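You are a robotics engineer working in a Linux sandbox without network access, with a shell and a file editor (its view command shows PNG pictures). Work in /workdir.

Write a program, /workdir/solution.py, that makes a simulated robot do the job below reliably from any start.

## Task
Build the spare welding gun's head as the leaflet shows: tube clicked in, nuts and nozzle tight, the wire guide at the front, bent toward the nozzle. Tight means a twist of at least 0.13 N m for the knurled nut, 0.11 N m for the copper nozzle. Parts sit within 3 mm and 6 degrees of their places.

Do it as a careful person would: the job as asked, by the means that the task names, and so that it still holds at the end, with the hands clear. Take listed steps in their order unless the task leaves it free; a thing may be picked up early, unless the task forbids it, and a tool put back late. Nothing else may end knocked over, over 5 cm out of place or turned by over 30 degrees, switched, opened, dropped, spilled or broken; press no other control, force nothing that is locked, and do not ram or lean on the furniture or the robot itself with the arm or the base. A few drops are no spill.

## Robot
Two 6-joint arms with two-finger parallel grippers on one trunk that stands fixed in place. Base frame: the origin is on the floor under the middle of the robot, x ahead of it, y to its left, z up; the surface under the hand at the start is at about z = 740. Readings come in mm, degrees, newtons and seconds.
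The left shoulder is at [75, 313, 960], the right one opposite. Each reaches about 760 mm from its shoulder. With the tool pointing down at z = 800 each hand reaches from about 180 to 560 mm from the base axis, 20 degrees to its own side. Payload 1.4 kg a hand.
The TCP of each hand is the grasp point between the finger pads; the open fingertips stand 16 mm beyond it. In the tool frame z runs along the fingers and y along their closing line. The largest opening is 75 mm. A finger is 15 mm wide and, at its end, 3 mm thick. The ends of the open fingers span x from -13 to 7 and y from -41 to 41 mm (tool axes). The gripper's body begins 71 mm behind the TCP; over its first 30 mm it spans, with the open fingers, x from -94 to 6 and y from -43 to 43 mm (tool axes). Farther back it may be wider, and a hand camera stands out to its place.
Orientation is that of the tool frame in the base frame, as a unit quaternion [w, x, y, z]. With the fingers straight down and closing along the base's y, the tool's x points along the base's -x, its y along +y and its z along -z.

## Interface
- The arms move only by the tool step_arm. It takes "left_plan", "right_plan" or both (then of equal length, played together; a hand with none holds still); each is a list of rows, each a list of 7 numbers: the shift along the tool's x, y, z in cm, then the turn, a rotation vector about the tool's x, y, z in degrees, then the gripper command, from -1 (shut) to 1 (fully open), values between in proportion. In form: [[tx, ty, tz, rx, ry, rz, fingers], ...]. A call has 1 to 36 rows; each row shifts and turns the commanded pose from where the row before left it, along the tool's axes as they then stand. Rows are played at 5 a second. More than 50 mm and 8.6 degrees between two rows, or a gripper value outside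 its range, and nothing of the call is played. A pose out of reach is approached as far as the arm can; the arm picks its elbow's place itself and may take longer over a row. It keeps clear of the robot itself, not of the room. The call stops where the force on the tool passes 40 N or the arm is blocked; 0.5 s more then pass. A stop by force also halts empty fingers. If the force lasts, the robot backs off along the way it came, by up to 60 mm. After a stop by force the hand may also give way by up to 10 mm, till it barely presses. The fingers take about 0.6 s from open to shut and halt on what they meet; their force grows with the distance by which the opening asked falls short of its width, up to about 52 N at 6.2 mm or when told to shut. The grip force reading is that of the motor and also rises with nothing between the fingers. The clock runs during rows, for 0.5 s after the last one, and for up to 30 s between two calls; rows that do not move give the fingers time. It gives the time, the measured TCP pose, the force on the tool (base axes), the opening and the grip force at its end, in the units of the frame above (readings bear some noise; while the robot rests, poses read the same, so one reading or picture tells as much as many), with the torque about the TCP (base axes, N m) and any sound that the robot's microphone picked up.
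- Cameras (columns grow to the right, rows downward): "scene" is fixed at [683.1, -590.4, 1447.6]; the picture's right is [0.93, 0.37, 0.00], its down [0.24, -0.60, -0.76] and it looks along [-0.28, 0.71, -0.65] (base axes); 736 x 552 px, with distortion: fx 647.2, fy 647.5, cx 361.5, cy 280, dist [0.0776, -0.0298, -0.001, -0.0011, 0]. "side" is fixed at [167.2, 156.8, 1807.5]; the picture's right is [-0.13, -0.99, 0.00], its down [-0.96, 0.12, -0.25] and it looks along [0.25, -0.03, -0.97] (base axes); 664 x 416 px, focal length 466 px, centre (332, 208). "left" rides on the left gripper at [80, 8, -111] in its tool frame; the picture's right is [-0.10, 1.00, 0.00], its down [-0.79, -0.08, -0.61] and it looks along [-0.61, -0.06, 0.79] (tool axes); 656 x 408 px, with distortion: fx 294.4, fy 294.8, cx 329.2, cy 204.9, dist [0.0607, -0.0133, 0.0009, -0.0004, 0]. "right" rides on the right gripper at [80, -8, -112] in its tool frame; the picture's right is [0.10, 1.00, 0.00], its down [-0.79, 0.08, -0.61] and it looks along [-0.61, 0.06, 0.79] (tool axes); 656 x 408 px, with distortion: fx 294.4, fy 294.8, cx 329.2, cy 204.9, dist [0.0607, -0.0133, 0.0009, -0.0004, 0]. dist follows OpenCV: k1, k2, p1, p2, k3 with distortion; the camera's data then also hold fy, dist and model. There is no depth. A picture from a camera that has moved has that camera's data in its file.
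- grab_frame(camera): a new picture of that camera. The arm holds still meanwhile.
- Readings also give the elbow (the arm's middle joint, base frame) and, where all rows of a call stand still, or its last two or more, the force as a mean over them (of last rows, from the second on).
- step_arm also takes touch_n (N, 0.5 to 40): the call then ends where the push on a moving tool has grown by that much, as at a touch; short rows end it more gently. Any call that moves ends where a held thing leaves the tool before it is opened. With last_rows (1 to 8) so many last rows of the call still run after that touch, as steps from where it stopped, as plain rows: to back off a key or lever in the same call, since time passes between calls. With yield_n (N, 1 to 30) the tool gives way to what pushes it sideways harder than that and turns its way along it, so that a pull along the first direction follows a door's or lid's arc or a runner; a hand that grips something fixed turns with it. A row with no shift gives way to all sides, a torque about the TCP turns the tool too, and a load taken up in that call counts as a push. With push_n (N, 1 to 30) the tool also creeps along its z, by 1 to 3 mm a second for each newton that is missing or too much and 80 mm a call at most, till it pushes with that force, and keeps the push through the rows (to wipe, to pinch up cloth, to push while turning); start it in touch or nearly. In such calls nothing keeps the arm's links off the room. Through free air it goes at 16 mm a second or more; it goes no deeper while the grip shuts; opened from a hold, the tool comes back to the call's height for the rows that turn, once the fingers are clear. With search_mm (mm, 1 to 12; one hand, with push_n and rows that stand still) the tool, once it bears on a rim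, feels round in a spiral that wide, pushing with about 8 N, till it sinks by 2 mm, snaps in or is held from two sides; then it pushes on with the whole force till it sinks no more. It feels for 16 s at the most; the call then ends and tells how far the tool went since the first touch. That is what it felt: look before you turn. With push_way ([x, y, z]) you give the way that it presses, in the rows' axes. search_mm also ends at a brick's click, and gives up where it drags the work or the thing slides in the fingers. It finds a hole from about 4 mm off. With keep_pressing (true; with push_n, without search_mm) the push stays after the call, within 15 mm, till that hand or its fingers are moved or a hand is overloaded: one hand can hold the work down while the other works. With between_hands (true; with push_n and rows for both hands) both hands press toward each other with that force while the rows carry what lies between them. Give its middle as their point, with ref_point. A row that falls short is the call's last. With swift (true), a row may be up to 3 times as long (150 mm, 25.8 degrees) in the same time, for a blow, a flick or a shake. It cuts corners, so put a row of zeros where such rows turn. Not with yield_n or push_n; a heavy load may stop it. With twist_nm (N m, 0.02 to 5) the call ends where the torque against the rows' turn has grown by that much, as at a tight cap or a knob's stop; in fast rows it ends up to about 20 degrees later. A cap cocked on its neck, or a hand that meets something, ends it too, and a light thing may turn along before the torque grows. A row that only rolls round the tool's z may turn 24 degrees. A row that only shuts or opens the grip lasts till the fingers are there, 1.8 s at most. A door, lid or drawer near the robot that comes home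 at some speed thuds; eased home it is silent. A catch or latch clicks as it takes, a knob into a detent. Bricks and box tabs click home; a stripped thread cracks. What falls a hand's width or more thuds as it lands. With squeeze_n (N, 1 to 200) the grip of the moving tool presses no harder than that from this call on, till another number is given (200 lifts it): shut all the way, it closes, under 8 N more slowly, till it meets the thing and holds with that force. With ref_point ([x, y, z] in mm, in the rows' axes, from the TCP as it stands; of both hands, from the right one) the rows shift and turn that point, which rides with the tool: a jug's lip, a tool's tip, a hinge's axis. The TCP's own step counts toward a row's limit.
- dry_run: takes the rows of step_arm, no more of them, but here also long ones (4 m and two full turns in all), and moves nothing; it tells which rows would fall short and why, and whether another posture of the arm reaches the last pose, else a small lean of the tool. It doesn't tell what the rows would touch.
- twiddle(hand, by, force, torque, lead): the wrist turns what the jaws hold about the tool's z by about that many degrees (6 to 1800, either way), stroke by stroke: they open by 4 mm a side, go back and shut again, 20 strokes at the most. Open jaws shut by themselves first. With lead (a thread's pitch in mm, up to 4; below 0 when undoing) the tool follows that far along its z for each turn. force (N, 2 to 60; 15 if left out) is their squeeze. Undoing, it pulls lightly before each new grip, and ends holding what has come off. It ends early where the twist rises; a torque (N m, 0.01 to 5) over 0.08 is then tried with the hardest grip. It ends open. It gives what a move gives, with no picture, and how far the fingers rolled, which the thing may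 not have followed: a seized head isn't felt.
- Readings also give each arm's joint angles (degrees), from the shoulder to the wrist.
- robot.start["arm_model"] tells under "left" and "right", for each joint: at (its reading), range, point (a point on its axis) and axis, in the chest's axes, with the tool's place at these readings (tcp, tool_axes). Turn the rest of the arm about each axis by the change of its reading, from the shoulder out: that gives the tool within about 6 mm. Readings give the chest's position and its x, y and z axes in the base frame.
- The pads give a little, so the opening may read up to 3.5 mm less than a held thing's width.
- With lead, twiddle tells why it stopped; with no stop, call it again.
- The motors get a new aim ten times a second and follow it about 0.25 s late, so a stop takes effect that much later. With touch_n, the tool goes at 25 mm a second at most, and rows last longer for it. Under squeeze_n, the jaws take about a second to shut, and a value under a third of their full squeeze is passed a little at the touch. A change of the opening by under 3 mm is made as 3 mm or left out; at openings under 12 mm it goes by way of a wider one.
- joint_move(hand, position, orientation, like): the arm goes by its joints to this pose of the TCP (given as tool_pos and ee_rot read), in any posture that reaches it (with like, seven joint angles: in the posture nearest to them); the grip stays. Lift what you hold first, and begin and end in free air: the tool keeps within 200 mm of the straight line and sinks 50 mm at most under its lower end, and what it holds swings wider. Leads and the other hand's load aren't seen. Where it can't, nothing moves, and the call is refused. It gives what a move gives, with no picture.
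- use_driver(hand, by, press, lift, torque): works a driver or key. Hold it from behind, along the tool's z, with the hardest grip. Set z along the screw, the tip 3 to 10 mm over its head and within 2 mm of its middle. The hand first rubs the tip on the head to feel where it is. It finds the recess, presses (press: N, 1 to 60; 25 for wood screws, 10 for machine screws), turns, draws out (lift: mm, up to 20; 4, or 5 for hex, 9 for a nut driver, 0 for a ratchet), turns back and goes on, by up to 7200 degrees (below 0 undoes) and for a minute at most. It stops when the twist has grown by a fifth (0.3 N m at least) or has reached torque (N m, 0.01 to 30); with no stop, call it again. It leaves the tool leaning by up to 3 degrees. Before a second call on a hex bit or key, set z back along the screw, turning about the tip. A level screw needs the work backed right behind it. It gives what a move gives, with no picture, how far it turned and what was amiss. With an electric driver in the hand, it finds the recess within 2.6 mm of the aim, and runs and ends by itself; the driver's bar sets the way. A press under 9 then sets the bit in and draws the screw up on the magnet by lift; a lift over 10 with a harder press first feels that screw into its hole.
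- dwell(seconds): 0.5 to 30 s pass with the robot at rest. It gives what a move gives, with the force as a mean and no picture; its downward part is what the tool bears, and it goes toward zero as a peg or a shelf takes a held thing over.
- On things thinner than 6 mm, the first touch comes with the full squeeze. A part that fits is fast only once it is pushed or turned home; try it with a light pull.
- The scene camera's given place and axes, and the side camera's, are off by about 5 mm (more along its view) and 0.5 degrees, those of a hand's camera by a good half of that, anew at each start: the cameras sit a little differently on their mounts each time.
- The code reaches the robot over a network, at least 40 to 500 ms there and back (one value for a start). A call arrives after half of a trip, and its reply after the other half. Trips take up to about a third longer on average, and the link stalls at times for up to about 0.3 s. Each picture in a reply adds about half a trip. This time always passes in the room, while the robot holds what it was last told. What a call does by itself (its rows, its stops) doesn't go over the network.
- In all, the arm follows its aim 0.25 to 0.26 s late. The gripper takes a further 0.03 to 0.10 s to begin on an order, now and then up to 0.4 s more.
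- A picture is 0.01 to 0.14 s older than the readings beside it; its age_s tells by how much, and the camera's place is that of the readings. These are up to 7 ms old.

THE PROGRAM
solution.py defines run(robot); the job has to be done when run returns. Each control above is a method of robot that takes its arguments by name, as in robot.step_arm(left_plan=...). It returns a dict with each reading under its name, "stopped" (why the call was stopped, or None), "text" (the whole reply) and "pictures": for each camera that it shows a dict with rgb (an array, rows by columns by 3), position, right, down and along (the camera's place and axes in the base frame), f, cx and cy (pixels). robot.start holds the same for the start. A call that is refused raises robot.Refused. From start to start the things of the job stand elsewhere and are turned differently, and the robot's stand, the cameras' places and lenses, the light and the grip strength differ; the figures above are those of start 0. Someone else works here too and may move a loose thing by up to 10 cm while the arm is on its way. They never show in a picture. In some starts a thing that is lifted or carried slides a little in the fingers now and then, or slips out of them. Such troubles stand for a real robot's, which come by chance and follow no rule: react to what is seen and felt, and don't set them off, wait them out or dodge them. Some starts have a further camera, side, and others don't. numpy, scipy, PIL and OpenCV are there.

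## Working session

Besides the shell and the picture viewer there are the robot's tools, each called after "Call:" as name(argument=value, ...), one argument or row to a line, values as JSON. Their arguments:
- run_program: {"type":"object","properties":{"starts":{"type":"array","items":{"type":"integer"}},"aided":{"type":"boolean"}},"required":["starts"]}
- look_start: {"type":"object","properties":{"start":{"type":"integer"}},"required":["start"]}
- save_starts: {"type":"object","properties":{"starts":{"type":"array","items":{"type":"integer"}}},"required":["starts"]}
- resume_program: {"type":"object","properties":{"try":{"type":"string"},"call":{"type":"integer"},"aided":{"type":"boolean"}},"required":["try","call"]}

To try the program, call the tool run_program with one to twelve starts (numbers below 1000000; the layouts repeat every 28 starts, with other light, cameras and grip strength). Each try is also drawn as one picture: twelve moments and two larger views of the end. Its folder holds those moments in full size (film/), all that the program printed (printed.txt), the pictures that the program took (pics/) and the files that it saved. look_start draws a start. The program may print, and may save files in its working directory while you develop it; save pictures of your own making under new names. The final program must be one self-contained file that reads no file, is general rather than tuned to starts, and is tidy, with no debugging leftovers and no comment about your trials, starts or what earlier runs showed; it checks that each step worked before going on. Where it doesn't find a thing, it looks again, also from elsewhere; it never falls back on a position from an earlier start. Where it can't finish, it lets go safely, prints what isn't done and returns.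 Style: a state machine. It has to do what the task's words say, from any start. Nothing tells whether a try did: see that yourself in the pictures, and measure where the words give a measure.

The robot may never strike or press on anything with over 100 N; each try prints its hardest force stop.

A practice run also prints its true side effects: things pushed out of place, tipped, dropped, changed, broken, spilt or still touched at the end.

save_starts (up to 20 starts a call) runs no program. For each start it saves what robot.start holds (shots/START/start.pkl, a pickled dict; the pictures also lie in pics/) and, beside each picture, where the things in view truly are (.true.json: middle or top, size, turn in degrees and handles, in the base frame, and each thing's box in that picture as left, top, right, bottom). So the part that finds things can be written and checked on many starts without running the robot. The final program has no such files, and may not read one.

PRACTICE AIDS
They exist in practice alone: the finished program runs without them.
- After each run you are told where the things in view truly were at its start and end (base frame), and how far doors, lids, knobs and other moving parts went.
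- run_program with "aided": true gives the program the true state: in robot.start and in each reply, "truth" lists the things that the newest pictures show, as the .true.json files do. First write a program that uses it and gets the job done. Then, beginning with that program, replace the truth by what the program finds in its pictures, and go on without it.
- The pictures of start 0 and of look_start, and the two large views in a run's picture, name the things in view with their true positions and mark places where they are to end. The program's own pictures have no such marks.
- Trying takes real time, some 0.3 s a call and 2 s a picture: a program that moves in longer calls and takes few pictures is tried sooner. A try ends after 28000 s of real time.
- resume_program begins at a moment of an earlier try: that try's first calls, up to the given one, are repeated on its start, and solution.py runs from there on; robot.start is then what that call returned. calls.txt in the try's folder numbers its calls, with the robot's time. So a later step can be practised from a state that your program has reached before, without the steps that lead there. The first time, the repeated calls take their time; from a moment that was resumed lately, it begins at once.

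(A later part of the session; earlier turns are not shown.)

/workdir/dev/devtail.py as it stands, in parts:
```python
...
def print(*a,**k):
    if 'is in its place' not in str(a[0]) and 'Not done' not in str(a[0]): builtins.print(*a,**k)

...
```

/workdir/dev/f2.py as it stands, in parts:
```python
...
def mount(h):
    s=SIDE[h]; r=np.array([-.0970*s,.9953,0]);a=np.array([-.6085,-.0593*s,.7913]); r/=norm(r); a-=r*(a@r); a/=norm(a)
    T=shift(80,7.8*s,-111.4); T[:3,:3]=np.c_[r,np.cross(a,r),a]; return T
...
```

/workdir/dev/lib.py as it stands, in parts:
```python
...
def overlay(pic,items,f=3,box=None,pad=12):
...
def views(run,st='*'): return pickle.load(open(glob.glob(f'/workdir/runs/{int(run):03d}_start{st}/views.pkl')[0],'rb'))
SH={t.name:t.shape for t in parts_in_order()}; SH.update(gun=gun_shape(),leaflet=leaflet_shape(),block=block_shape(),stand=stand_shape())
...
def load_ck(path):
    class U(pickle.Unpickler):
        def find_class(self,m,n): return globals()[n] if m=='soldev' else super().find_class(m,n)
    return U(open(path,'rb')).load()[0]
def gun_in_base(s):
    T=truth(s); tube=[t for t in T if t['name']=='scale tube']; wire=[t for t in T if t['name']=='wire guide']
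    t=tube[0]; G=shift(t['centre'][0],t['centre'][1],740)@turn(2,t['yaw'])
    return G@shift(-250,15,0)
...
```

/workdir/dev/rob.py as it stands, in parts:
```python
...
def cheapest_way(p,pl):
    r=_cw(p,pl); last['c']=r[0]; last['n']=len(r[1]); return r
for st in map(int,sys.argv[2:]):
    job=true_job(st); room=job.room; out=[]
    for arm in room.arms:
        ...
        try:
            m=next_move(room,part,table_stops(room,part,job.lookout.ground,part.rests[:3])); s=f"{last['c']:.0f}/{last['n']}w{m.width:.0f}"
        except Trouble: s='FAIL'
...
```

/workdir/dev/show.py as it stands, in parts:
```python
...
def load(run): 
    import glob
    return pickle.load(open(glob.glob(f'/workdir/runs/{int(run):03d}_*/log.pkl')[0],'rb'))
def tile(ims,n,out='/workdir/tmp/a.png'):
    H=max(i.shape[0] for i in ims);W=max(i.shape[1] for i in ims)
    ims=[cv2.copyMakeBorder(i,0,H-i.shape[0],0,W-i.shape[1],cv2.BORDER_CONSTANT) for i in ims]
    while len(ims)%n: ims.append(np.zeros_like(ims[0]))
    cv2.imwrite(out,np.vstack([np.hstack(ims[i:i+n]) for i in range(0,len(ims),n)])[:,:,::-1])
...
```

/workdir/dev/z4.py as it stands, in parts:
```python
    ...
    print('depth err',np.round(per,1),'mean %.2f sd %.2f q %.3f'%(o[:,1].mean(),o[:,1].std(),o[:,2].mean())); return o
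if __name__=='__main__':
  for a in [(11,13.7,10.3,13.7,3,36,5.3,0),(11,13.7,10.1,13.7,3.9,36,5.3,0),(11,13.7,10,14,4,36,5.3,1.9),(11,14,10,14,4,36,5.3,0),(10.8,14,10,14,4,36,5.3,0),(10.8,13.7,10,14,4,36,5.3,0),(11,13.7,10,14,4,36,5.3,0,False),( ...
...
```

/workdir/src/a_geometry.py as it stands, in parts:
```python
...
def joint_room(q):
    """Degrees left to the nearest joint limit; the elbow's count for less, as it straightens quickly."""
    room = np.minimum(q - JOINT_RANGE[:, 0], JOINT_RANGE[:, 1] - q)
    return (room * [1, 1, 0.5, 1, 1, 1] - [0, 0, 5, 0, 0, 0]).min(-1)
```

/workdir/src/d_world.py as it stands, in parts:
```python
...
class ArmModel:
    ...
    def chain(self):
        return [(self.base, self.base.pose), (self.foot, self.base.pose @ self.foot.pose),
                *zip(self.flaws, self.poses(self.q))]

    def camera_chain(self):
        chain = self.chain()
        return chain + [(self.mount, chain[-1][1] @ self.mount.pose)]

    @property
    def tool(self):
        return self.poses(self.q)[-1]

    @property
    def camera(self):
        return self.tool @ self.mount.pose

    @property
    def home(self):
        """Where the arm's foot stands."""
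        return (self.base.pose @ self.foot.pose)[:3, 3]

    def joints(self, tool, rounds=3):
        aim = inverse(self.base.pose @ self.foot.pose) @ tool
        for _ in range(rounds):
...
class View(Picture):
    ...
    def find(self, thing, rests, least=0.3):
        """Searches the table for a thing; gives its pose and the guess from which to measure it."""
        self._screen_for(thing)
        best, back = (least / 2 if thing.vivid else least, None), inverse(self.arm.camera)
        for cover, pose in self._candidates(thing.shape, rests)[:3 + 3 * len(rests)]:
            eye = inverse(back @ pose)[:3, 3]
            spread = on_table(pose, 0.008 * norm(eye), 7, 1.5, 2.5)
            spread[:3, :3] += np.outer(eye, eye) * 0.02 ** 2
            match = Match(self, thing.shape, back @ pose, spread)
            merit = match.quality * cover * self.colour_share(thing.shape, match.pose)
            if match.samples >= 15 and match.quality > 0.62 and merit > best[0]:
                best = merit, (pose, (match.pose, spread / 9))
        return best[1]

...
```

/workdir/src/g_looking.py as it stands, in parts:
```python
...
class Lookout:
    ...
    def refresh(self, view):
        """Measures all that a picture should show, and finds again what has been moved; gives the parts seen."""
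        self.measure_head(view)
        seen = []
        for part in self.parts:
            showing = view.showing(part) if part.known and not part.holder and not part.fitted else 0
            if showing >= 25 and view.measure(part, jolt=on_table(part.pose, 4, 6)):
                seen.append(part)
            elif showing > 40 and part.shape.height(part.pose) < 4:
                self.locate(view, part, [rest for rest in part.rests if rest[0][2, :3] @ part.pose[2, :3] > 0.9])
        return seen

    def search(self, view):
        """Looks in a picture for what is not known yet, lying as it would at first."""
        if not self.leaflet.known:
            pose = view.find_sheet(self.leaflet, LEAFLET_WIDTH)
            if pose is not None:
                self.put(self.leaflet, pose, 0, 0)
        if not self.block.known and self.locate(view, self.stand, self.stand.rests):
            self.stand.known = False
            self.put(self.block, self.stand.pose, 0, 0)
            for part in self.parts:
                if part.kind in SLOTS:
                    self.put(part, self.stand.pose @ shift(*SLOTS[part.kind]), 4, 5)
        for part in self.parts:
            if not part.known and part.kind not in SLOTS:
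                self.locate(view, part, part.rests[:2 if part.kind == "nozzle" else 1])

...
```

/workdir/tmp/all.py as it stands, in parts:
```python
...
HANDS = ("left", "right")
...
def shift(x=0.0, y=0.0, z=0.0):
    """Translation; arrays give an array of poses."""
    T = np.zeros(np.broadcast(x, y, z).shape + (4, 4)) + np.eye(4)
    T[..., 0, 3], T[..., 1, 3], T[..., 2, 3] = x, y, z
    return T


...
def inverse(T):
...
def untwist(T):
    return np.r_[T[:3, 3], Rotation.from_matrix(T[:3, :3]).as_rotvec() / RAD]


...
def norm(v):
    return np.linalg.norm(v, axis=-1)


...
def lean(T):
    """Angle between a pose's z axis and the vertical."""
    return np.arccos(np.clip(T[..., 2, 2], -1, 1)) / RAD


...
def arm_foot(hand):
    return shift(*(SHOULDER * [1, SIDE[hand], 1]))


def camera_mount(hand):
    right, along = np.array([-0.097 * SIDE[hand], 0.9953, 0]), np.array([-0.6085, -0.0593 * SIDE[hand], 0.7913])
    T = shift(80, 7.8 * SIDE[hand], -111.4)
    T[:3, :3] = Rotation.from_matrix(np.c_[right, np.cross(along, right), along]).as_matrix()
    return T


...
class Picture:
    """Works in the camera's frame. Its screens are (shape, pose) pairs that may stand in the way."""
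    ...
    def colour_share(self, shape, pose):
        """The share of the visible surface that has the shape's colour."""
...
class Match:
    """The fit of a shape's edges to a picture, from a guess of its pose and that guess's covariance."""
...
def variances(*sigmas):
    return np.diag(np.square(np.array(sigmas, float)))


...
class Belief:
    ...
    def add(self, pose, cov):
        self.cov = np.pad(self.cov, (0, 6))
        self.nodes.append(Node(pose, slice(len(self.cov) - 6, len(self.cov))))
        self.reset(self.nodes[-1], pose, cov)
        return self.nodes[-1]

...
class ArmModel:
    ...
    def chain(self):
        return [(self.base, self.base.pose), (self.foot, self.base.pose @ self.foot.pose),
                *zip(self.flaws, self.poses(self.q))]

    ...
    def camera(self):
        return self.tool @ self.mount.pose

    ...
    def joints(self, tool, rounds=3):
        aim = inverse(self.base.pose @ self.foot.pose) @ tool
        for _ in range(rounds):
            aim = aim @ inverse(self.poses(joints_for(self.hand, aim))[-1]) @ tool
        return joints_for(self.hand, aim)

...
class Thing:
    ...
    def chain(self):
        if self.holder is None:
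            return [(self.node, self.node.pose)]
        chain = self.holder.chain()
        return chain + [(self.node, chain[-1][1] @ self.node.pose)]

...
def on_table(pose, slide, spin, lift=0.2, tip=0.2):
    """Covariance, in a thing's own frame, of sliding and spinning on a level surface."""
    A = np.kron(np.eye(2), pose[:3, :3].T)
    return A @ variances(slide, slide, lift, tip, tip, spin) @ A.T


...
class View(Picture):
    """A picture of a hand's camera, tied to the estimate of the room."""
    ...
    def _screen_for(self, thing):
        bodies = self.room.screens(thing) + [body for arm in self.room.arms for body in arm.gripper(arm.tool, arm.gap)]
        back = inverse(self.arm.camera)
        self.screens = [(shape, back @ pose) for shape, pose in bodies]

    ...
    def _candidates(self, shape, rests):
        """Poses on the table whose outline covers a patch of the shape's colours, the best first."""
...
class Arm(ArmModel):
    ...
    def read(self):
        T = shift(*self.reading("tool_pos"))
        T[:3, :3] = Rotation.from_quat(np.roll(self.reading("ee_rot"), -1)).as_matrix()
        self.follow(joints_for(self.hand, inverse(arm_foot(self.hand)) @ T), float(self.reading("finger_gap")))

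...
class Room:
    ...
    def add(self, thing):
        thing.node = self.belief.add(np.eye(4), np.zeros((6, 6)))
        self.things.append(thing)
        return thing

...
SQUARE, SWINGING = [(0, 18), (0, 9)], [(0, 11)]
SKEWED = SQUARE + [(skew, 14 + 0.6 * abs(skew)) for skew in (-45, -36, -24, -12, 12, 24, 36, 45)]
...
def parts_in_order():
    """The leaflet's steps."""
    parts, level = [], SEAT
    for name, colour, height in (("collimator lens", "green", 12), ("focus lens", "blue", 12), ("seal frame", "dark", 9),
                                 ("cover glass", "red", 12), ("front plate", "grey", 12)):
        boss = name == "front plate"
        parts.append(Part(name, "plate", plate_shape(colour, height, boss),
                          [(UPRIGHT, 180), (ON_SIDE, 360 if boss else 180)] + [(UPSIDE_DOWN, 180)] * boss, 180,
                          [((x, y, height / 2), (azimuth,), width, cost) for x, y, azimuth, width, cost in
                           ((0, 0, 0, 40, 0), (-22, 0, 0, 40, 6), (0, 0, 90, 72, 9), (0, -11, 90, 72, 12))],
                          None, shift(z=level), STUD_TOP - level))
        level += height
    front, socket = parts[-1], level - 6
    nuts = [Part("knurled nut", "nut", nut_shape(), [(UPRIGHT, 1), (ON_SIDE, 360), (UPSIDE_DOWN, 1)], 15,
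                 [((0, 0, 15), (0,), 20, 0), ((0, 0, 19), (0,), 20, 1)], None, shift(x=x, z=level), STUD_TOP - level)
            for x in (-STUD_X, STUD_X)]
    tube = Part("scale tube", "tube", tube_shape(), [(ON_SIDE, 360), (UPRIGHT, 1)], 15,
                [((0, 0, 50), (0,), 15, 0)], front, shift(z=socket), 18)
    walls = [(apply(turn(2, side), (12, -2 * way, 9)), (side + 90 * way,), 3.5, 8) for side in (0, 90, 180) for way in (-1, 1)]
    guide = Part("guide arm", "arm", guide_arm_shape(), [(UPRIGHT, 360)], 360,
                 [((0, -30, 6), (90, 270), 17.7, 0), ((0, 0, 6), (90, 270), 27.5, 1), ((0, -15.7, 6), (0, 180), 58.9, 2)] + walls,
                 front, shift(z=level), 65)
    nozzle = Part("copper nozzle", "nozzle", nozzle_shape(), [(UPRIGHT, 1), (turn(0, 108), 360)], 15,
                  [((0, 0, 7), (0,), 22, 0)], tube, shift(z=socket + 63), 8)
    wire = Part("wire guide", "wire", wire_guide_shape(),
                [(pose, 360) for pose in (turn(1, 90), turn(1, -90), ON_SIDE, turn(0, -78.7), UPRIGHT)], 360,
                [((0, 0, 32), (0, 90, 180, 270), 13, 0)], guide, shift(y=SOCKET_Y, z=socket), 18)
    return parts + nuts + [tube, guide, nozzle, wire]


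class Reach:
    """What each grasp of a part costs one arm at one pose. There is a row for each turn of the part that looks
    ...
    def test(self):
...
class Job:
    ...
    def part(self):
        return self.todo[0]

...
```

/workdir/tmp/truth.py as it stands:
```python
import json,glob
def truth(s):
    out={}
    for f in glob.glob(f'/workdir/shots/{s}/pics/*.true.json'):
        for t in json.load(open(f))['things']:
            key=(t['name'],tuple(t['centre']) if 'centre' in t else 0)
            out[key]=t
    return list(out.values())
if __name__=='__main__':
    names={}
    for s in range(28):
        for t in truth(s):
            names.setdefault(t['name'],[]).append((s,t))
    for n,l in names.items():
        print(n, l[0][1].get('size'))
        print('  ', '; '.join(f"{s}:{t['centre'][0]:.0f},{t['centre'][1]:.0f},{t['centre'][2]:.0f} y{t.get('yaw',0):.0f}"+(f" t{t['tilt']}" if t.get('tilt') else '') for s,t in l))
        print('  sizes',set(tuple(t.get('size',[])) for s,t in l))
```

```bash
cd /workdir/dev; cat > b2.py <<'E'
exec(open('/workdir/dev/lib.py').read())
job=load_ck('/workdir/runs/047_start29/ck_2.pkl'); room=job.room; V=views(47,29); arm=room.arms[0]
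for f in arm.flaws: print(untwist(f.pose), np.sqrt(np.diag(room.belief.cov)[f.span]))
print('mount',untwist(inverse(camera_mount('left'))@arm.mount.pose),'foot',untwist(inverse(arm_foot('left'))@arm.foot.pose))
foc=job.lookout.parts[1]; ims=[]
for i in range(28,37):
    v=V[i]; room.readings.update(v['readings']); arm.read()
    view=View(v['data'],arm,room); view._screen_for(foc)
    pose,spread=view.spread(foc.chain())
    rng=np.random.default_rng(0); best=None
    for k in range(60):
        g=inverse(arm.camera)@shift(*rng.normal(size=3)*[8,8,10]*(k>0))@foc.pose
        m=Match(view,foc.shape,g,variances(3,3,3,1,1,1)); s=m.quality*view.colour_share(foc.shape,m.pose) if m.samples>20 else 0
        if best is None or s>best[0]: best=s,m
    m=best[1]; P=arm.camera@m.pose
    print(i,arm.q.round(1),np.delete(v['readings']['left_joint angles'],2),'q%.2f'%m.quality,(P-foc.pose)[:3,3],untwist(inverse(foc.pose)@P)[3:],'sig',np.sqrt(np.diag(spread)))
E
python b2.py
```

```text
[-0.26 -0.01  0.13  0.01  0.01 -0.28] [0.68 0.39 1.17 0.14 0.15 0.68]
[ 0.02 -0.01 -0.62 -0.11  0.54 -0.02] [0.69 0.39 1.01 0.12 0.43 0.14]
[ 0.09 -0.01 -0.27 -0.    0.32 -0.06] [0.69 0.39 0.88 0.12 0.46 0.09]
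[ 0.34 -0.01 -0.53 -0.01 -4.92  0.05] [0.66 0.39 1.06 0.15 0.37 0.14]
[ 0.29  0.07 -0.27 -1.   -0.   -0.06] [0.66 0.39 1.04 0.26 0.13 0.15]
[ 0.04 -0.02 -0.27  0.21 -0.05 -6.31] [0.64 0.38 1.04 0.12 0.12 0.32]
[ 0.04  0.01 -0.02  0.02 -0.   -0.03] [0.7  0.9  0.7  0.13 0.13 0.13]
mount [ 0.49 -1.73  2.71  0.05  0.53 -0.24] foot [-0.8   1.22  1.39  0.28 -0.79 -0.07]
28 [ 15.8  64.   26.8  74.   39.5 -70.9] [ 15.8  63.7  27.3  73.7  39.6 -70.9] q0.50 [  9.84 -12.05  -8.04] [ 0.58 -0.42 -1.38] sig [2.17 2.33 1.94 0.57 0.58 1.46]
29 [ 16.   61.2  36.6  66.6  39.1 -70.7] [ 16.   61.2  36.7  66.5  39.1 -70.6] q0.79 [2.74 5.59 4.32] [ 0.38 -0.41  0.18] sig [2.09 2.22 1.85 0.57 0.58 1.46]
30 [ 15.9  64.2  26.5  69.8  38.9 -70.7] [ 15.9  64.4  26.1  70.   39.  -70.7] q0.78 [4.3  8.2  2.55] [-0.73 -0.28 -0.04] sig [2.22 2.35 1.96 0.57 0.58 1.46]
31 [ 16.1  73.2  13.8  78.2  38.7 -71.1] [ 16.1  71.3  17.7  76.1  38.7 -71. ] q0.75 [ 5.84  9.23 18.18] [ 2.74 -0.96  0.22] sig [2.29 2.48 2.1  0.57 0.59 1.46]
32 [ 15.9  73.5  13.8  80.   38.1 -71.5] [ 15.9  72.3  16.2  78.7  38.1 -71.4] q0.81 [ 2.78  3.68 21.74] [ 4.19 -1.68  0.36] sig [2.29 2.48 2.1  0.57 0.59 1.46]
33 [ 16.2  63.6  32.5  67.   39.2 -69.3] [ 16.2  63.5  32.6  67.   39.3 -69.3] q0.80 [2.56 5.15 3.21] [-0.06 -0.4   0.11] sig [2.13 2.26 1.9  0.57 0.58 1.46]
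34 [ 16.2  67.1  24.9  72.1  39.4 -69.4] [ 16.2  67.6  24.   72.7  39.4 -69.5] q0.78 [ 4.31 10.77  4.73] [ 0.12 -0.3   0.25] sig [2.19 2.34 1.97 0.57 0.58 1.46]
35 [ 16.3  70.8  13.8  77.1  39.1 -69.9] [ 16.3  70.6  14.   76.8  39.1 -69.7] q0.62 [ 4.64 11.91 12.18] [3.6  0.44 0.27] sig [2.31 2.49 2.1  0.57 0.58 1.46]
36 [ 15.1  67.5  13.8  74.   33.7 -69.4] [ 15.1  68.5  11.9  74.9  33.7 -69.3] q0.00 [0. 0. 0.] [0. 0. 0.] sig [2.43 2.6  2.17 0.58 0.58 1.47]
```

```bash
cd /workdir/dev; cat > pl2.py <<'E'
exec(open('/workdir/dev/lib.py').read())
job=load_ck(sys.argv[1]); room=job.room; part=job.part; g=part.grasps
for arm in room.arms:
    b=Reach(arm,part,g,part.goal,part.rise,SQUARE,True); b.test()
    a=Reach(arm,part,g,part.pose,0,SKEWED); a.test()
    c=b.costs.min(0)+g.costs; seen=set()
    for k in np.argsort(c):
        T=b.tools[b.costs[:,k].argmin(),k]; key=(g.widths[k],round(180-lean(T)),*g.holds[k][:2,3])
        if key in seen or not np.isfinite(c[k]): continue
        seen.add(key)
        print(arm.hand,'w',g.widths[k],'tilt',key[1],'hold',g.holds[k][:2,3],'own %.1f fit %.1f pick %.1f'%(g.costs[k],b.costs[:,k].min(),a.costs[:,k].min()),arm.joints(T).round(),arm.joints(shift(z=part.rise+10)@T).round()[2])
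        if len(seen)>11: break
E
python pl2.py /workdir/runs/047_start29/ck_2.pkl; grep -A1 "PLAN" ../runs/047_start29/trace.txt | head -8; python - <<'E'
exec(open('/workdir/dev/lib.py').read())
print({s:gun_in_base(s)[:2,3].round().tolist() for s in range(28)})
E
```

```text
left w 40 tilt 40 hold [0. 0.] own 4.0 fit 19.2 pick inf [ 15.  66.  45.  61.  50. 103.] 35.0
left w 40 tilt 56 hold [0. 0.] own 5.2 fit 25.8 pick inf [ 17.  62.  49.  50.  36. -67.] 37.0
left w 40 tilt 56 hold [-22.   0.] own 11.2 fit 25.3 pick inf [ 15.  60.  50.  52.  35. -70.] 40.0
left w 40 tilt 52 hold [-22.   0.] own 11.1 fit 31.4 pick 6.6 [ 16.  62.  46.  57.  39. -71.] 32.0
left w 72 tilt 36 hold [0. 0.] own 12.0 fit 43.6 pick inf [ 33.  54.  57.  42. 107.  22.] 46.0
left w 72 tilt 32 hold [  0. -11.] own 15.0 fit 41.4 pick inf [ 33.  56.  53.  49. 105.  23.] 40.0
left w 72 tilt 40 hold [0. 0.] own 12.0 fit 45.5 pick inf [ 34.  51.  65.  34. 110.  21.] 57.0
left w 72 tilt 36 hold [  0. -11.] own 15.0 fit 43.0 pick inf [ 34.  52.  62.  40. 108.  22.] 52.0
left w 72 tilt 44 hold [0. 0.] own 12.0 fit 47.9 pick inf [ 35.  48.  72.  26. 112.  20.] 65.0
left w 72 tilt 40 hold [  0. -11.] own 16.7 fit 45.3 pick 37.6 [ 35.  48.  69.  33. 110.  22.] 61.0
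left w 72 tilt 44 hold [  0. -11.] own 15.5 fit 47.6 pick inf [ 35.  46.  76.  25. 112.  21.] 69.0
left w 72 tilt 48 hold [0. 0.] own 12.0 fit 51.1 pick inf [ 35.  46.  78.  18. 114.  19.] 72.0
right w 40 tilt 40 hold [0. 0.] own 4.0 fit 22.0 pick inf [ 19.  67.  44.  58.  52. 114.] 33.0
right w 72 tilt 40 hold [0. 0.] own 13.7 fit 14.3 pick inf [ 37.  55.  56.  39. 113.  30.] 44.0
right w 72 tilt 36 hold [  0. -11.] own 16.7 fit 11.6 pick inf [ 37.  56.  52.  45. 111.  32.] 38.0
right w 40 tilt 56 hold [0. 0.] own 5.2 fit 25.1 pick inf [ 21.  62.  49.  44.  39. -55.] 37.0
right w 72 tilt 40 hold [  0. -11.] own 16.7 fit 13.9 pick inf [ 38.  52.  60.  37. 113.  31.] 50.0
right w 72 tilt 44 hold [0. 0.] own 13.9 fit 16.7 pick inf [ 38.  51.  64.  30. 115.  30.] 56.0
right w 72 tilt 44 hold [  0. -11.] own 16.9 fit 16.5 pick inf [ 39.  49.  68.  29. 116.  30.] 60.0
right w 72 tilt 48 hold [0. 0.] own 14.0 fit 19.5 pick inf [ 39.  49.  71.  22. 118.  29.] 64.0
right w 40 tilt 56 hold [-22.   0.] own 11.2 fit 23.9 pick inf [ 19.  60.  52.  45.  38. -58.] 41.0
right w 72 tilt 48 hold [  0. -11.] own 17.0 fit 19.4 pick inf [ 40.  47.  75.  21. 118.  29.] 68.0
right w 72 tilt 52 hold [0. 0.] own 14.1 fit 22.4 pick inf [ 40.  47.  77.  15. 120.  27.] 71.0
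right w 72 tilt 56 hold [0. 0.] own 14.2 fit 22.7 pick inf [ 41.  45.  83.   7. 123.  26.] 78.0
[26] t=44 PLAN collimator lens
  right width 40 open 58 tilt 52->52 tcp [-35.8 0.0 17.2] FIT at [-177.3 -113.3 -0.2] lean 0
--
[58] t=94 PLAN focus lens
  right width 72 open 75 tilt 44->44 tcp [-0.0 -23.6 18.2] FIT at [56.3 118.3 -0.2] lean 0
--
[90] t=144 PLAN seal frame
  left width 40 open 58 tilt 52->52 tcp [-35.8 0.0 17.2] FIT at [-384.3 -16.3 -0.1] lean 0
{0: [498.0, 68.0], 1: [548.0, 18.0], 2: [498.0, 68.0], 3: [498.0, 18.0], 4: [410.0, 294.0], 5: [498.0, -82.0], 6: [498.0, 18.0], 7: [498.0, 18.0], 8: [498.0, 68.0], 9: [498.0, -82.0], 10: [498.0, 18.0], 11: [548.0, 68.0], 12: [498.0, 18.0], 13: [498.0, 18.0], 14: [498.0, -82.0], 15: [498.0, 118.0], 16: [498.0, 18.0], 17: [498.0, 18.0], 18: [498.0, 18.0], 19: [498.0, 18.0], 20: [498.0, -82.0], 21: [498.0, 68.0], 22: [498.0, 118.0], 23: [498.0, 18.0], 24: [498.0, -82.0], 25: [498.0, 118.0], 26: [498.0, -32.0], 27: [498.0, 18.0]}
```

```bash
cd /workdir/dev; cat > b3.py <<'E'
exec(open('/workdir/dev/lib.py').read())
R=[]
for run in (46,47):
  for d in sorted(glob.glob(f'/workdir/runs/{run:03d}_start*')):
    st=int(d.split('start')[1]); V=pickle.load(open(d+'/views.pkl','rb')); lastq=None
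    for i,v in enumerate(V):
        q=np.delete(v['readings'][v['hand']+'_joint angles'],2); first=lastq is None or norm(q-lastq)>25; lastq=q
        f=v['fits'][0] if v['fits'] else None
        if i<12 or f is None or f[6]<50 or f[0] not in('gun','collimator lens','focus lens','seal frame','cover glass','front plate') or f[1][2,3]>260: continue
        R.append([st,i,first,*q,f[2],norm(f[7][:3]),norm(f[7][3:5])])
R=np.array(R)
for first in(1,0):
  for lo,hi in((0,25),(25,30),(30,35),(35,40),(40,45),(45,50),(50,60),(60,80),(80,180)):
    m=(R[:,5]>=lo)&(R[:,5]<hi)&(R[:,2]==first)
    if m.any(): print(first,lo,hi,m.sum(),'ok %.2f'%R[m,9].mean(),np.percentile(R[m,10],[50,90,100]),np.percentile(R[m,11],[50,90,100]))
print(R[(R[:,10]>4)|(R[:,9]==0)].round(1))
E
python b3.py
```

```text
1 25 30 1 ok 0.00 [3.89 3.89 3.89] [0.33 0.33 0.33]
1 30 35 8 ok 0.88 [2.7  4.12 4.25] [0.26 0.51 0.56]
1 35 40 10 ok 1.00 [1.55 3.45 4.83] [0.33 0.52 1.04]
1 40 45 27 ok 0.96 [1.48 3.59 3.98] [0.23 0.51 0.6 ]
1 45 50 31 ok 1.00 [1.18 2.86 4.57] [0.32 0.54 0.87]
1 50 60 74 ok 1.00 [1.36 2.36 4.51] [0.35 0.6  0.88]
1 60 80 58 ok 1.00 [1.25 2.43 3.33] [0.36 0.75 1.44]
1 80 180 78 ok 0.99 [1.63 2.8  5.29] [0.29 0.57 0.98]
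0 0 25 4 ok 0.25 [3.25 6.51 7.59] [0.41 3.79 5.16]
0 25 30 1 ok 1.00 [4.77 4.77 4.77] [0.76 0.76 0.76]
0 30 35 4 ok 1.00 [1.57 2.05 2.15] [0.25 0.62 0.75]
0 35 40 12 ok 1.00 [1.01 1.88 8.  ] [0.36 0.63 0.64]
0 40 45 45 ok 1.00 [0.68 2.14 3.42] [0.21 0.61 1.  ]
0 45 50 93 ok 1.00 [0.68 1.58 3.33] [0.23 0.54 0.73]
0 50 60 310 ok 1.00 [0.86 2.08 3.45] [0.21 0.54 1.1 ]
0 60 80 325 ok 1.00 [0.88 2.08 4.1 ] [0.21 0.5  0.96]
0 80 180 90 ok 1.00 [1.   2.3  3.39] [0.2  0.48 1.33]
[[ 37.   14.    1.   33.1  59.8  31.4  63.   54.4 -46.2   1.    4.1   0.3]
 [ 41.   30.    1.   22.6  62.8  50.9  41.5 110.1  47.8   1.    4.5   0.2]
 [ 41.   33.    1.   32.6  52.5  39.   66.7  66.1 -51.6   1.    4.8   1. ]
 [ 29.   28.    1.   15.8  63.7  27.3  73.7  39.6 -70.9   0.    3.9   0.3]
 [ 29.   29.    0.   16.   61.2  36.7  66.5  39.1 -70.6   1.    8.    0.6]
 [ 29.   30.    0.   15.9  64.4  26.1  70.   39.  -70.7   1.    4.8   0.8]
 [ 29.   31.    0.   16.1  71.3  17.7  76.1  38.7 -71.    0.    2.3   0.2]
 [ 29.   32.    0.   15.9  72.3  16.2  78.7  38.1 -71.4   1.    7.6   5.2]
 [ 29.   34.    0.   16.2  67.6  24.   72.7  39.4 -69.5   0.    2.5   0.1]
 [ 29.   35.    0.   16.3  70.6  14.   76.8  39.1 -69.7   0.    4.    0.6]
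 [ 29.   48.    1.  -28.6  43.   88.   52.1  89.9 -36.1   0.    5.3   0.3]
 [ 29.   66.    1.    6.3  54.1  41.4  62.7  90.1  -5.6   0.    3.6   0.2]
 [ 29.   69.    1.   -9.2  59.7  33.5  67.9  90.4  -5.4   0.    2.4   0.3]
 [ 30.   18.    1.  -19.5  49.3  81.2  59.9  79.5  29.2   1.    5.2   1. ]
 [ 36.   81.    1.   39.4  54.8  30.1  59.9  85.7  -5.3   1.    4.3   0.6]
 [ 40.   15.    1.   26.4  49.3  48.1  66.7  60.6 -57.8   1.    4.6   0.5]
 [ 46.   71.    0.   44.9  40.9  65.3  47.2 123.5  54.5   1.    4.1   0.4]]
```

```bash
cd /workdir/dev; python - <<'E'
exec(open('lib.py').read())
V=views(47,40); ims=[]
for i,v in enumerate(V[:107]):
    F=[f for f in v['fits'] if f[0]=='copper nozzle']
    if F:
        print(i,v['hand'][0],[(bool(f[2]),round(float(f[3]),2),round(float(f[4]),2),f[6]) for f in F])
        if i<14 or i>97:
            p=Picture(v['data']); im=overlay(p,[(SH[f[0]],f[1]) for f in F[-1:]],260,pad=25); cv2.putText(im,str(i),(2,14),0,.5,(0,255,255),1); ims.append(im)
V=views(47,42)
for i,v in enumerate(V):
    F=[f for f in v['fits'] if f[0]=='copper nozzle']
    if F and i<100:
        print(i,v['hand'][0],[(bool(f[2]),round(float(f[3]),2),round(float(f[4]),2),f[6]) for f in F])
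        if not F[-1][2]:
            p=Picture(v['data']); im=overlay(p,[(SH[f[0]],f[1]) for f in F[-1:]],260,pad=25); cv2.putText(im,str(i),(2,14),0,.5,(0,255,255),1); ims.append(im)
tile(ims,6)
E
sed -n '/NEXT_PART copper/,/ FIT copper/p' ../runs/047_start42/trace.txt | cut -c1-200
```

```text
4 r [(True, 0.68, 0.94, 92)]
7 l [(False, 0.51, 0.67, 42)]
8 l [(False, 0.45, 0.66, 88)]
25 l [(True, 0.61, 0.71, 50)]
58 l [(False, 0.48, 0.59, 85)]
82 r [(False, 0.32, 0.6, 90)]
99 r [(False, 0.33, 0.69, 91)]
101 r [(True, 0.71, 0.94, 91)]
102 r [(False, 0.28, 0.72, 89)]
103 r [(False, 0.32, 0.69, 90)]
104 r [(True, 0.78, 0.95, 107)]
105 r [(True, 0.85, 0.98, 110)]
106 r [(True, 0.86, 0.99, 108)]
0 r [(True, 0.85, 0.9, 17)]
4 r [(True, 0.55, 0.74, 106)]
7 l [(True, 0.59, 0.67, 105)]
8 l [(False, 0.41, 0.63, 108)]
9 l [(False, 0.31, 0.73, 64)]
12 r [(False, 0.45, 0.69, 100)]
78 r [(False, 0.46, 0.66, 101)]
79 r [(False, 0.45, 0.69, 78), (True, 0.59, 0.87, 66)]
87 r [(False, 0.45, 0.56, 108)]
88 r [(True, 0.8, 0.95, 91)]
89 r [(True, 0.86, 0.96, 90)]
90 r [(True, 0.85, 0.95, 91)]
91 r [(True, 0.84, 0.92, 55)]
92 r [(True, 0.82, 0.93, 56)]
93 r [(True, 0.82, 0.92, 56)]
94 r [(True, 0.81, 0.91, 56)]
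95 r [(True, 0.83, 0.89, 91), (True, 0.83, 0.89, 91), (True, 0.83, 0.89, 91)]
98 r [(True, 0.84, 0.91, 88), (True, 0.84, 0.91, 88), (True, 0.84, 0.91, 88)]
[434] t=1116 NEXT_PART copper nozzle
[434] t=1116 PLAN copper nozzle
  right width 22 open 31 tilt 23->90 tcp [-3.1 11.6 5.0] FIT at [150.6 -105.6 14.9] lean 108
[434] t=1116 APPROACH copper nozzle
[436] TROUBLE the copper nozzle is not where it was v87 gun q0.82 c0.85 n166; coll q0.84 c0.90 n40; copp FAIL q0.45 c0.56 n108
[436] t=1124 RECOVER copper nozzle
[439] t=1130 PLAN copper nozzle
[439] t=1130 FIND copper nozzle
[441] t=1133 PLAN copper nozzle
  right width 22 open 40 tilt 24->24 tcp [-8.1 -2.2 20.8] FIT at [164.1 -87.3 0.0] lean 0
[441] t=1133 APPROACH copper nozzle
   v89 copp q0.86 c0.96 n90
[443] t=1142 TAKE copper nozzle
  [446] glance tool-in-goal [1.0 1.1 -18.5 0.1 -0.3 0.2] goal moved [0.2 -0.0 0.0] v90 copp q0.85 c0.95 n91
[451] t=1153 FIT copper nozzle
```

View /workdir/tmp/a.png

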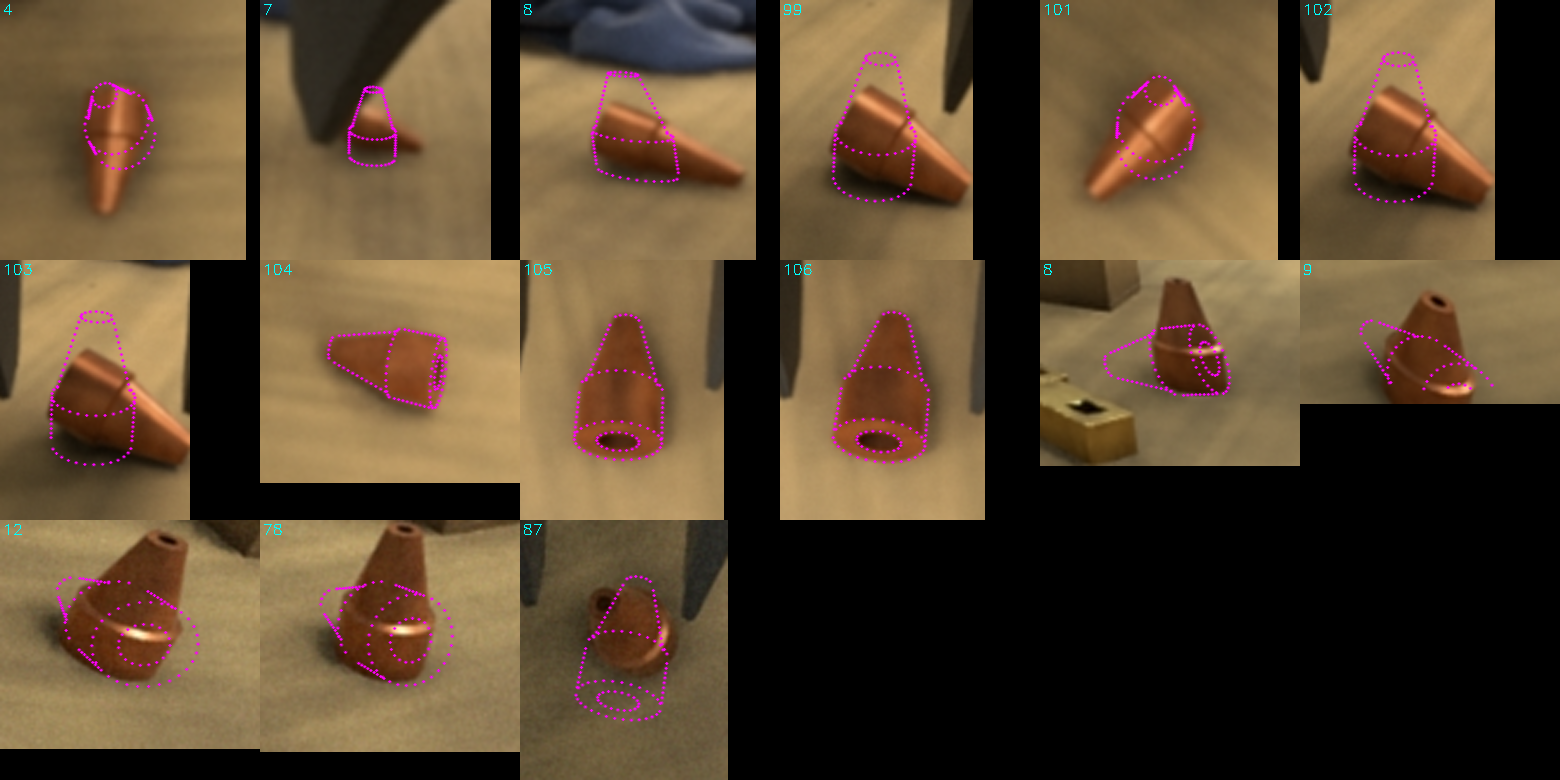

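```bash
cd /workdir/dev; ls ../runs/047_start40/ck*; cat > d1.py <<'E'
exec(open('/workdir/dev/lib.py').read())
def dbg(run,st,ck,idx,name,rests=None):
    job=load_ck(f'/workdir/runs/{run:03d}_start{st}/ck_{ck}.pkl'); room=job.room; V=views(run,st); ims=[]
    part=[p for p in job.lookout.parts if p.name==name][0]; new=[p for p in parts_in_order() if p.name==name][0]; part.shape=new.shape; part.rests=new.rests
    for i in idx:
        v=V[i]; room.readings.update(v['readings']); [a.read() for a in room.arms]; arm=room.arms[HANDS.index(v['hand'])]
        view=View(v['data'],arm,room); view._screen_for(part); back=inverse(arm.camera); R=part.rests[:rests]
        for cover,pose in view._candidates(part.shape,R)[:3+3*len(R)]:
            eye=inverse(back@pose)[:3,3]; spread=on_table(pose,0.008*norm(eye),7,1.5,2.5); spread[:3,:3]+=np.outer(eye,eye)*0.02**2
            m=Match(view,part.shape,back@pose,spread); c=view.colour_share(part.shape,m.pose)
            print(i,'lean %.0f cover %.2f q %.2f c %.2f n %d merit %.2f'%(lean(pose),cover,m.quality,c,m.samples,cover*m.quality*c),pose[:2,3])
            ims.append(overlay(view,[(part.shape,m.pose)],160,pad=20))
    return ims
if __name__=='__main__':
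    tile(dbg(47,40,9,[4,101,99],'copper nozzle')+dbg(47,42,9,[0,4,12,87],'copper nozzle'),9)
E
python d1.py
```

```text
../runs/047_start40/ck_0.pkl
../runs/047_start40/ck_1.pkl
../runs/047_start40/ck_10.pkl
../runs/047_start40/ck_11.pkl
../runs/047_start40/ck_2.pkl
../runs/047_start40/ck_3.pkl
../runs/047_start40/ck_4.pkl
../runs/047_start40/ck_5.pkl
../runs/047_start40/ck_5s.pkl
../runs/047_start40/ck_6.pkl
../runs/047_start40/ck_6s.pkl
../runs/047_start40/ck_7.pkl
../runs/047_start40/ck_8.pkl
../runs/047_start40/ck_9.pkl
../runs/047_start40/ck_9s.pkl
4 lean 108 cover 0.92 q 0.65 c 0.61 n 69 merit 0.36 [308.44 -90.31]
4 lean 108 cover 0.92 q 0.61 c 0.68 n 88 merit 0.38 [305.6  -89.94]
4 lean 108 cover 0.79 q 0.60 c 0.75 n 87 merit 0.35 [301.57 -90.11]
4 lean 0 cover 0.79 q 0.69 c 0.94 n 92 merit 0.51 [305.6  -99.65]
101 lean 108 cover 0.92 q 0.58 c 0.91 n 84 merit 0.49 [304.87 -90.02]
101 lean 108 cover 0.91 q 0.59 c 0.95 n 61 merit 0.51 [308.39 -89.76]
101 lean 108 cover 0.78 q 0.60 c 0.92 n 86 merit 0.43 [301.34 -90.88]
101 lean 0 cover 0.70 q 0.67 c 0.94 n 91 merit 0.44 [305.47 -99.3 ]
99 lean 108 cover 0.81 q 0.73 c 0.96 n 74 merit 0.57 [302.92 -90.41]
99 lean 108 cover 0.80 q 0.80 c 0.97 n 61 merit 0.62 [306.28 -91.86]
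99 lean 108 cover 0.75 q 0.77 c 0.73 n 61 merit 0.42 [298.51 -89.91]
99 lean 0 cover 0.54 q 0.34 c 0.69 n 91 merit 0.13 [304.27 -99.33]
0 lean 0 cover 0.43 q 0.83 c 0.62 n 22 merit 0.22 [163.69 -88.4 ]
0 lean 108 cover 0.40 q 0.85 c 0.90 n 17 merit 0.31 [ 160.71 -100.25]
0 lean 108 cover 0.37 q 0.00 c 0.51 n 0 merit 0.00 [157.63 -79.81]
0 lean 108 cover 0.37 q 0.83 c 1.00 n 9 merit 0.31 [158.02 -79.56]
4 lean 0 cover 0.91 q 0.82 c 0.97 n 91 merit 0.72 [164.08 -88.14]
4 lean 108 cover 0.84 q 0.58 c 0.87 n 103 merit 0.43 [169.17 -97.27]
4 lean 108 cover 0.81 q 0.58 c 0.86 n 103 merit 0.41 [166.23 -96.8 ]
4 lean 108 cover 0.80 q 0.65 c 0.76 n 105 merit 0.40 [170.5  -95.86]
12 lean 0 cover 0.91 q 0.84 c 0.96 n 89 merit 0.73 [162.78 -88.2 ]
12 lean 108 cover 0.74 q 0.54 c 0.87 n 62 merit 0.35 [154.52 -99.38]
12 lean 108 cover 0.74 q 0.47 c 0.96 n 54 merit 0.34 [153.77 -98.12]
12 lean 108 cover 0.72 q 0.48 c 0.96 n 56 merit 0.33 [155.5  -99.28]
87 lean 0 cover 0.96 q 0.82 c 0.97 n 89 merit 0.77 [163.97 -87.53]
87 lean 108 cover 0.74 q 0.59 c 0.75 n 104 merit 0.33 [170.08 -95.52]
87 lean 108 cover 0.73 q 0.52 c 0.73 n 90 merit 0.28 [156.44 -91.31]
87 lean 108 cover 0.73 q 0.59 c 0.75 n 104 merit 0.32 [171.42 -94.01]
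```

View /workdir/tmp/a.png

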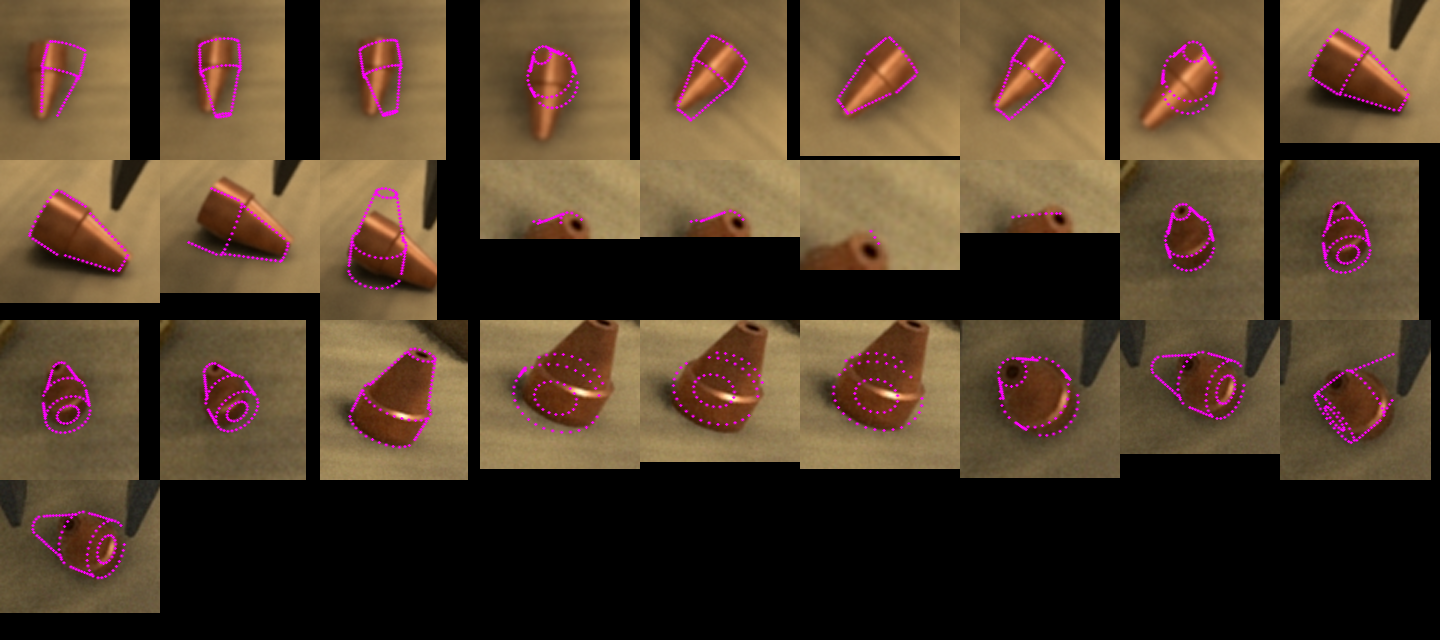

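```bash
cd /workdir; python - <<'E'
def sub(p,a,b):
    s=open(p).read(); assert s.count(a)==1,(p,a,s.count(a)); open(p,'w').write(s.replace(a,b))
sub('src/f_parts.py','''    @property
    def over_head(self):''','''    @property
    def likely_rests(self):
        """Its first rest and the one it was last seen in; the nozzle is as likely to lie as to stand."""
        return [rest for k, rest in enumerate(self.rests)
                if k == 0 or self.kind == "nozzle" or rest[0][2, :3] @ self.pose[2, :3] > 0.9]

    @property
    def over_head(self):''')
sub('src/g_looking.py','[rest for rest in part.rests if rest[0][2, :3] @ part.pose[2, :3] > 0.9]','part.likely_rests')
sub('src/g_looking.py','part.rests[:2 if part.kind == "nozzle" else 1]','part.likely_rests')
sub('src/d_world.py','if match.samples >= 15 and match.quality > 0.62','if match.samples >= 30 and match.quality > 0.62')
sub('src/a_geometry.py','[0, 0, 5, 0, 0, 0]','[0, 0, 8, 0, 0, 0]')
s=open('dev/rob.py').read()
s=s.replace('''s=f"{last['c']:.0f}/{last['n']}w{m.width:.0f}"''','''s=f"{last['c']:.0f}/{last['n']}w{m.width:.0f}e{last['e']:.0f}"''')
s=s.replace("last['n']=len(r[1]); return r","""last['n']=len(r[1])
    if r[1]: a,b,k=r[1][-1]; last['e']=b.arm.joints(shift(z=p.rise+20)@b.tools[b.costs[:,k].argmin(),k])[2]
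    return r""")
open('dev/rob.py','w').write(s)
E
cd dev; (python rob.py 1 1 11 0 2 3 4 5 6 7 8 9 10 12 13 > /tmp/r1.txt 2>&1 &) ; (python rob.py 2 11 1 14 15 16 17 18 19 20 21 22 23 24 25 26 27 > /tmp/r2.txt 2>&1 &)
cat > st.py <<'E'
import glob,re,numpy as np,collections
np.set_printoptions(precision=1,suppress=True,linewidth=200)
S=collections.defaultdict(list)
for d in sorted(glob.glob('/workdir/runs/04[67]_start*')):
    if d.endswith('047_start29'): continue
    L=open(d+'/trace.txt').read().split('\n'); part=''
    N=[]
    for l in L:
        m=re.match(r'\[\d+\] t=\d+ ([A-Z_]+) ?(\w*)',l)
        if m: part=m[2]; N.append((m[1],part,None)); continue
        m=re.match(r'  \[\d+\] (\w+) +off \[(.*?)\] rot \[(.*?)\]',l)
        if m: N.append((m[1],part,np.array((m[2]+' '+m[3]).split(),float)))
    for a,b in zip(N,N[1:]):
        kind={'collimator':'plate','focus':'plate','seal':'plate','cover':'plate','front':'plate'}.get(a[1],a[1])
        if a[2] is not None and b[0]!=a[0] and a[0] in('hover','land','lower','hook','eased'): S[kind,a[0],b[0]].append([np.linalg.norm(a[2][:2]),a[2][2],np.linalg.norm(a[2][3:5])])
for k in sorted(S):
    v=np.array(S[k]); print(k,len(v),'xy',np.percentile(v[:,0],[50,95,100]),'z',np.percentile(v[:,1],[0,50,100]),'rot',np.percentile(v[:,2],[50,100]))
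E
python st.py
```

```text
('copper', 'eased', 'CHECK') 18 xy [0.5 1.2 1.8] z [3.6 4.3 4.8] rot [0.3 1.3]
('copper', 'hover', 'land') 22 xy [0.5 0.9 1.8] z [1.7 3.4 8.3] rot [0.2 0.4]
('copper', 'land', 'hover') 4 xy [1.2 1.4 1.5] z [-0.5 -0.4  1.7] rot [0.5 0.8]
('copper', 'land', 'turned') 18 xy [0.4 0.9 1. ] z [-4.5 -4.  -3.6] rot [0.3 0.4]
('guide', 'hook', 'hover') 1 xy [0.3 0.3 0.3] z [0.3 0.3 0.3] rot [3.3 3.3]
('guide', 'hook', 'lower') 18 xy [1.1 2.9 4.4] z [-11.5 -10.2  -8.7] rot [2.8 3.3]
('guide', 'hover', 'hook') 1 xy [0.7 0.7 0.7] z [4. 4. 4.] rot [0.5 0.5]
('guide', 'hover', 'land') 25 xy [0.7 2.7 4.6] z [1.2 2.7 6.8] rot [0.2 0.6]
('guide', 'land', 'hover') 7 xy [1.4 3.  3. ] z [-7.5 -6.6  0.6] rot [1.2 1.9]
('guide', 'land', 'lower') 18 xy [0.8 3.1 3.8] z [-15.8 -12.9  -4.3] rot [0.3 0.7]
('guide', 'lower', 'CHECK') 18 xy [1.1 2.6 4.4] z [6.8 7.5 9.4] rot [0.9 1.7]
('guide', 'lower', 'hook') 18 xy [1.  2.2 2.2] z [-2.   2.   3.8] rot [0.3 0.9]
('knurled', 'eased', 'CHECK') 36 xy [0.6 1.3 1.6] z [1.9 4.9 5.9] rot [0.3 0.8]
('knurled', 'hover', 'land') 55 xy [0.7 1.7 2.5] z [-1.   3.4  8. ] rot [0.2 0.9]
('knurled', 'land', 'hover') 19 xy [1.3 2.1 3. ] z [-2.8 -0.6  0.4] rot [0.3 1. ]
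('knurled', 'land', 'turned') 36 xy [0.6 1.3 1.8] z [-6.6 -4.2 -3.7] rot [0.2 0.6]
('plate', 'hover', 'land') 126 xy [0.6 1.9 8. ] z [-3.3  3.3  9.9] rot [0.2 1. ]
('plate', 'land', 'hover') 31 xy [ 1.4  4.9 13.3] z [-3.1 -0.4 12.8] rot [0.4 4.4]
('plate', 'land', 'lower') 95 xy [0.6 1.3 2.3] z [-8.9 -5.5 -3.6] rot [0.2 0.9]
('plate', 'lower', 'CHECK') 95 xy [0.8 1.5 2.5] z [4.7 7.  8.9] rot [0.5 1.5]
('scale', 'hover', 'land') 21 xy [1.1 3.  3.4] z [-1.6  4.5 10.8] rot [0.3 1.1]
('scale', 'land', 'hover') 3 xy [0.6 1.  1. ] z [-2.8 -1.2 -0.7] rot [0.5 0.6]
('scale', 'land', 'lower') 18 xy [1.  1.4 1.5] z [-12.2  -5.   -3.8] rot [0.3 0.8]
('scale', 'lower', 'CHECK') 18 xy [2.  2.3 2.3] z [7.2 7.8 8.3] rot [0.9 1.3]
('wire', 'eased', 'CHECK') 17 xy [0.9 2.7 2.8] z [-1.5 -0.3  0.7] rot [0.4 0.8]
('wire', 'eased', 'RECOVER') 2 xy [2.8 3.  3.1] z [4.7 5.1 5.4] rot [1.8 1.9]
('wire', 'eased', 'creep') 4 xy [2.6 2.8 2.9] z [4.9 5.3 5.7] rot [2.  2.1]
('wire', 'hover', 'land') 30 xy [1.  2.3 2.6] z [ 1.1  3.8 11.3] rot [0.3 0.9]
('wire', 'land', 'hover') 11 xy [1.2 2.5 2.5] z [-3.2 -2.4 -1. ] rot [0.7 0.9]
('wire', 'land', 'in') 19 xy [1.2 1.8 2.7] z [-15.9  -7.3  -5.6] rot [0.2 0.8]
```

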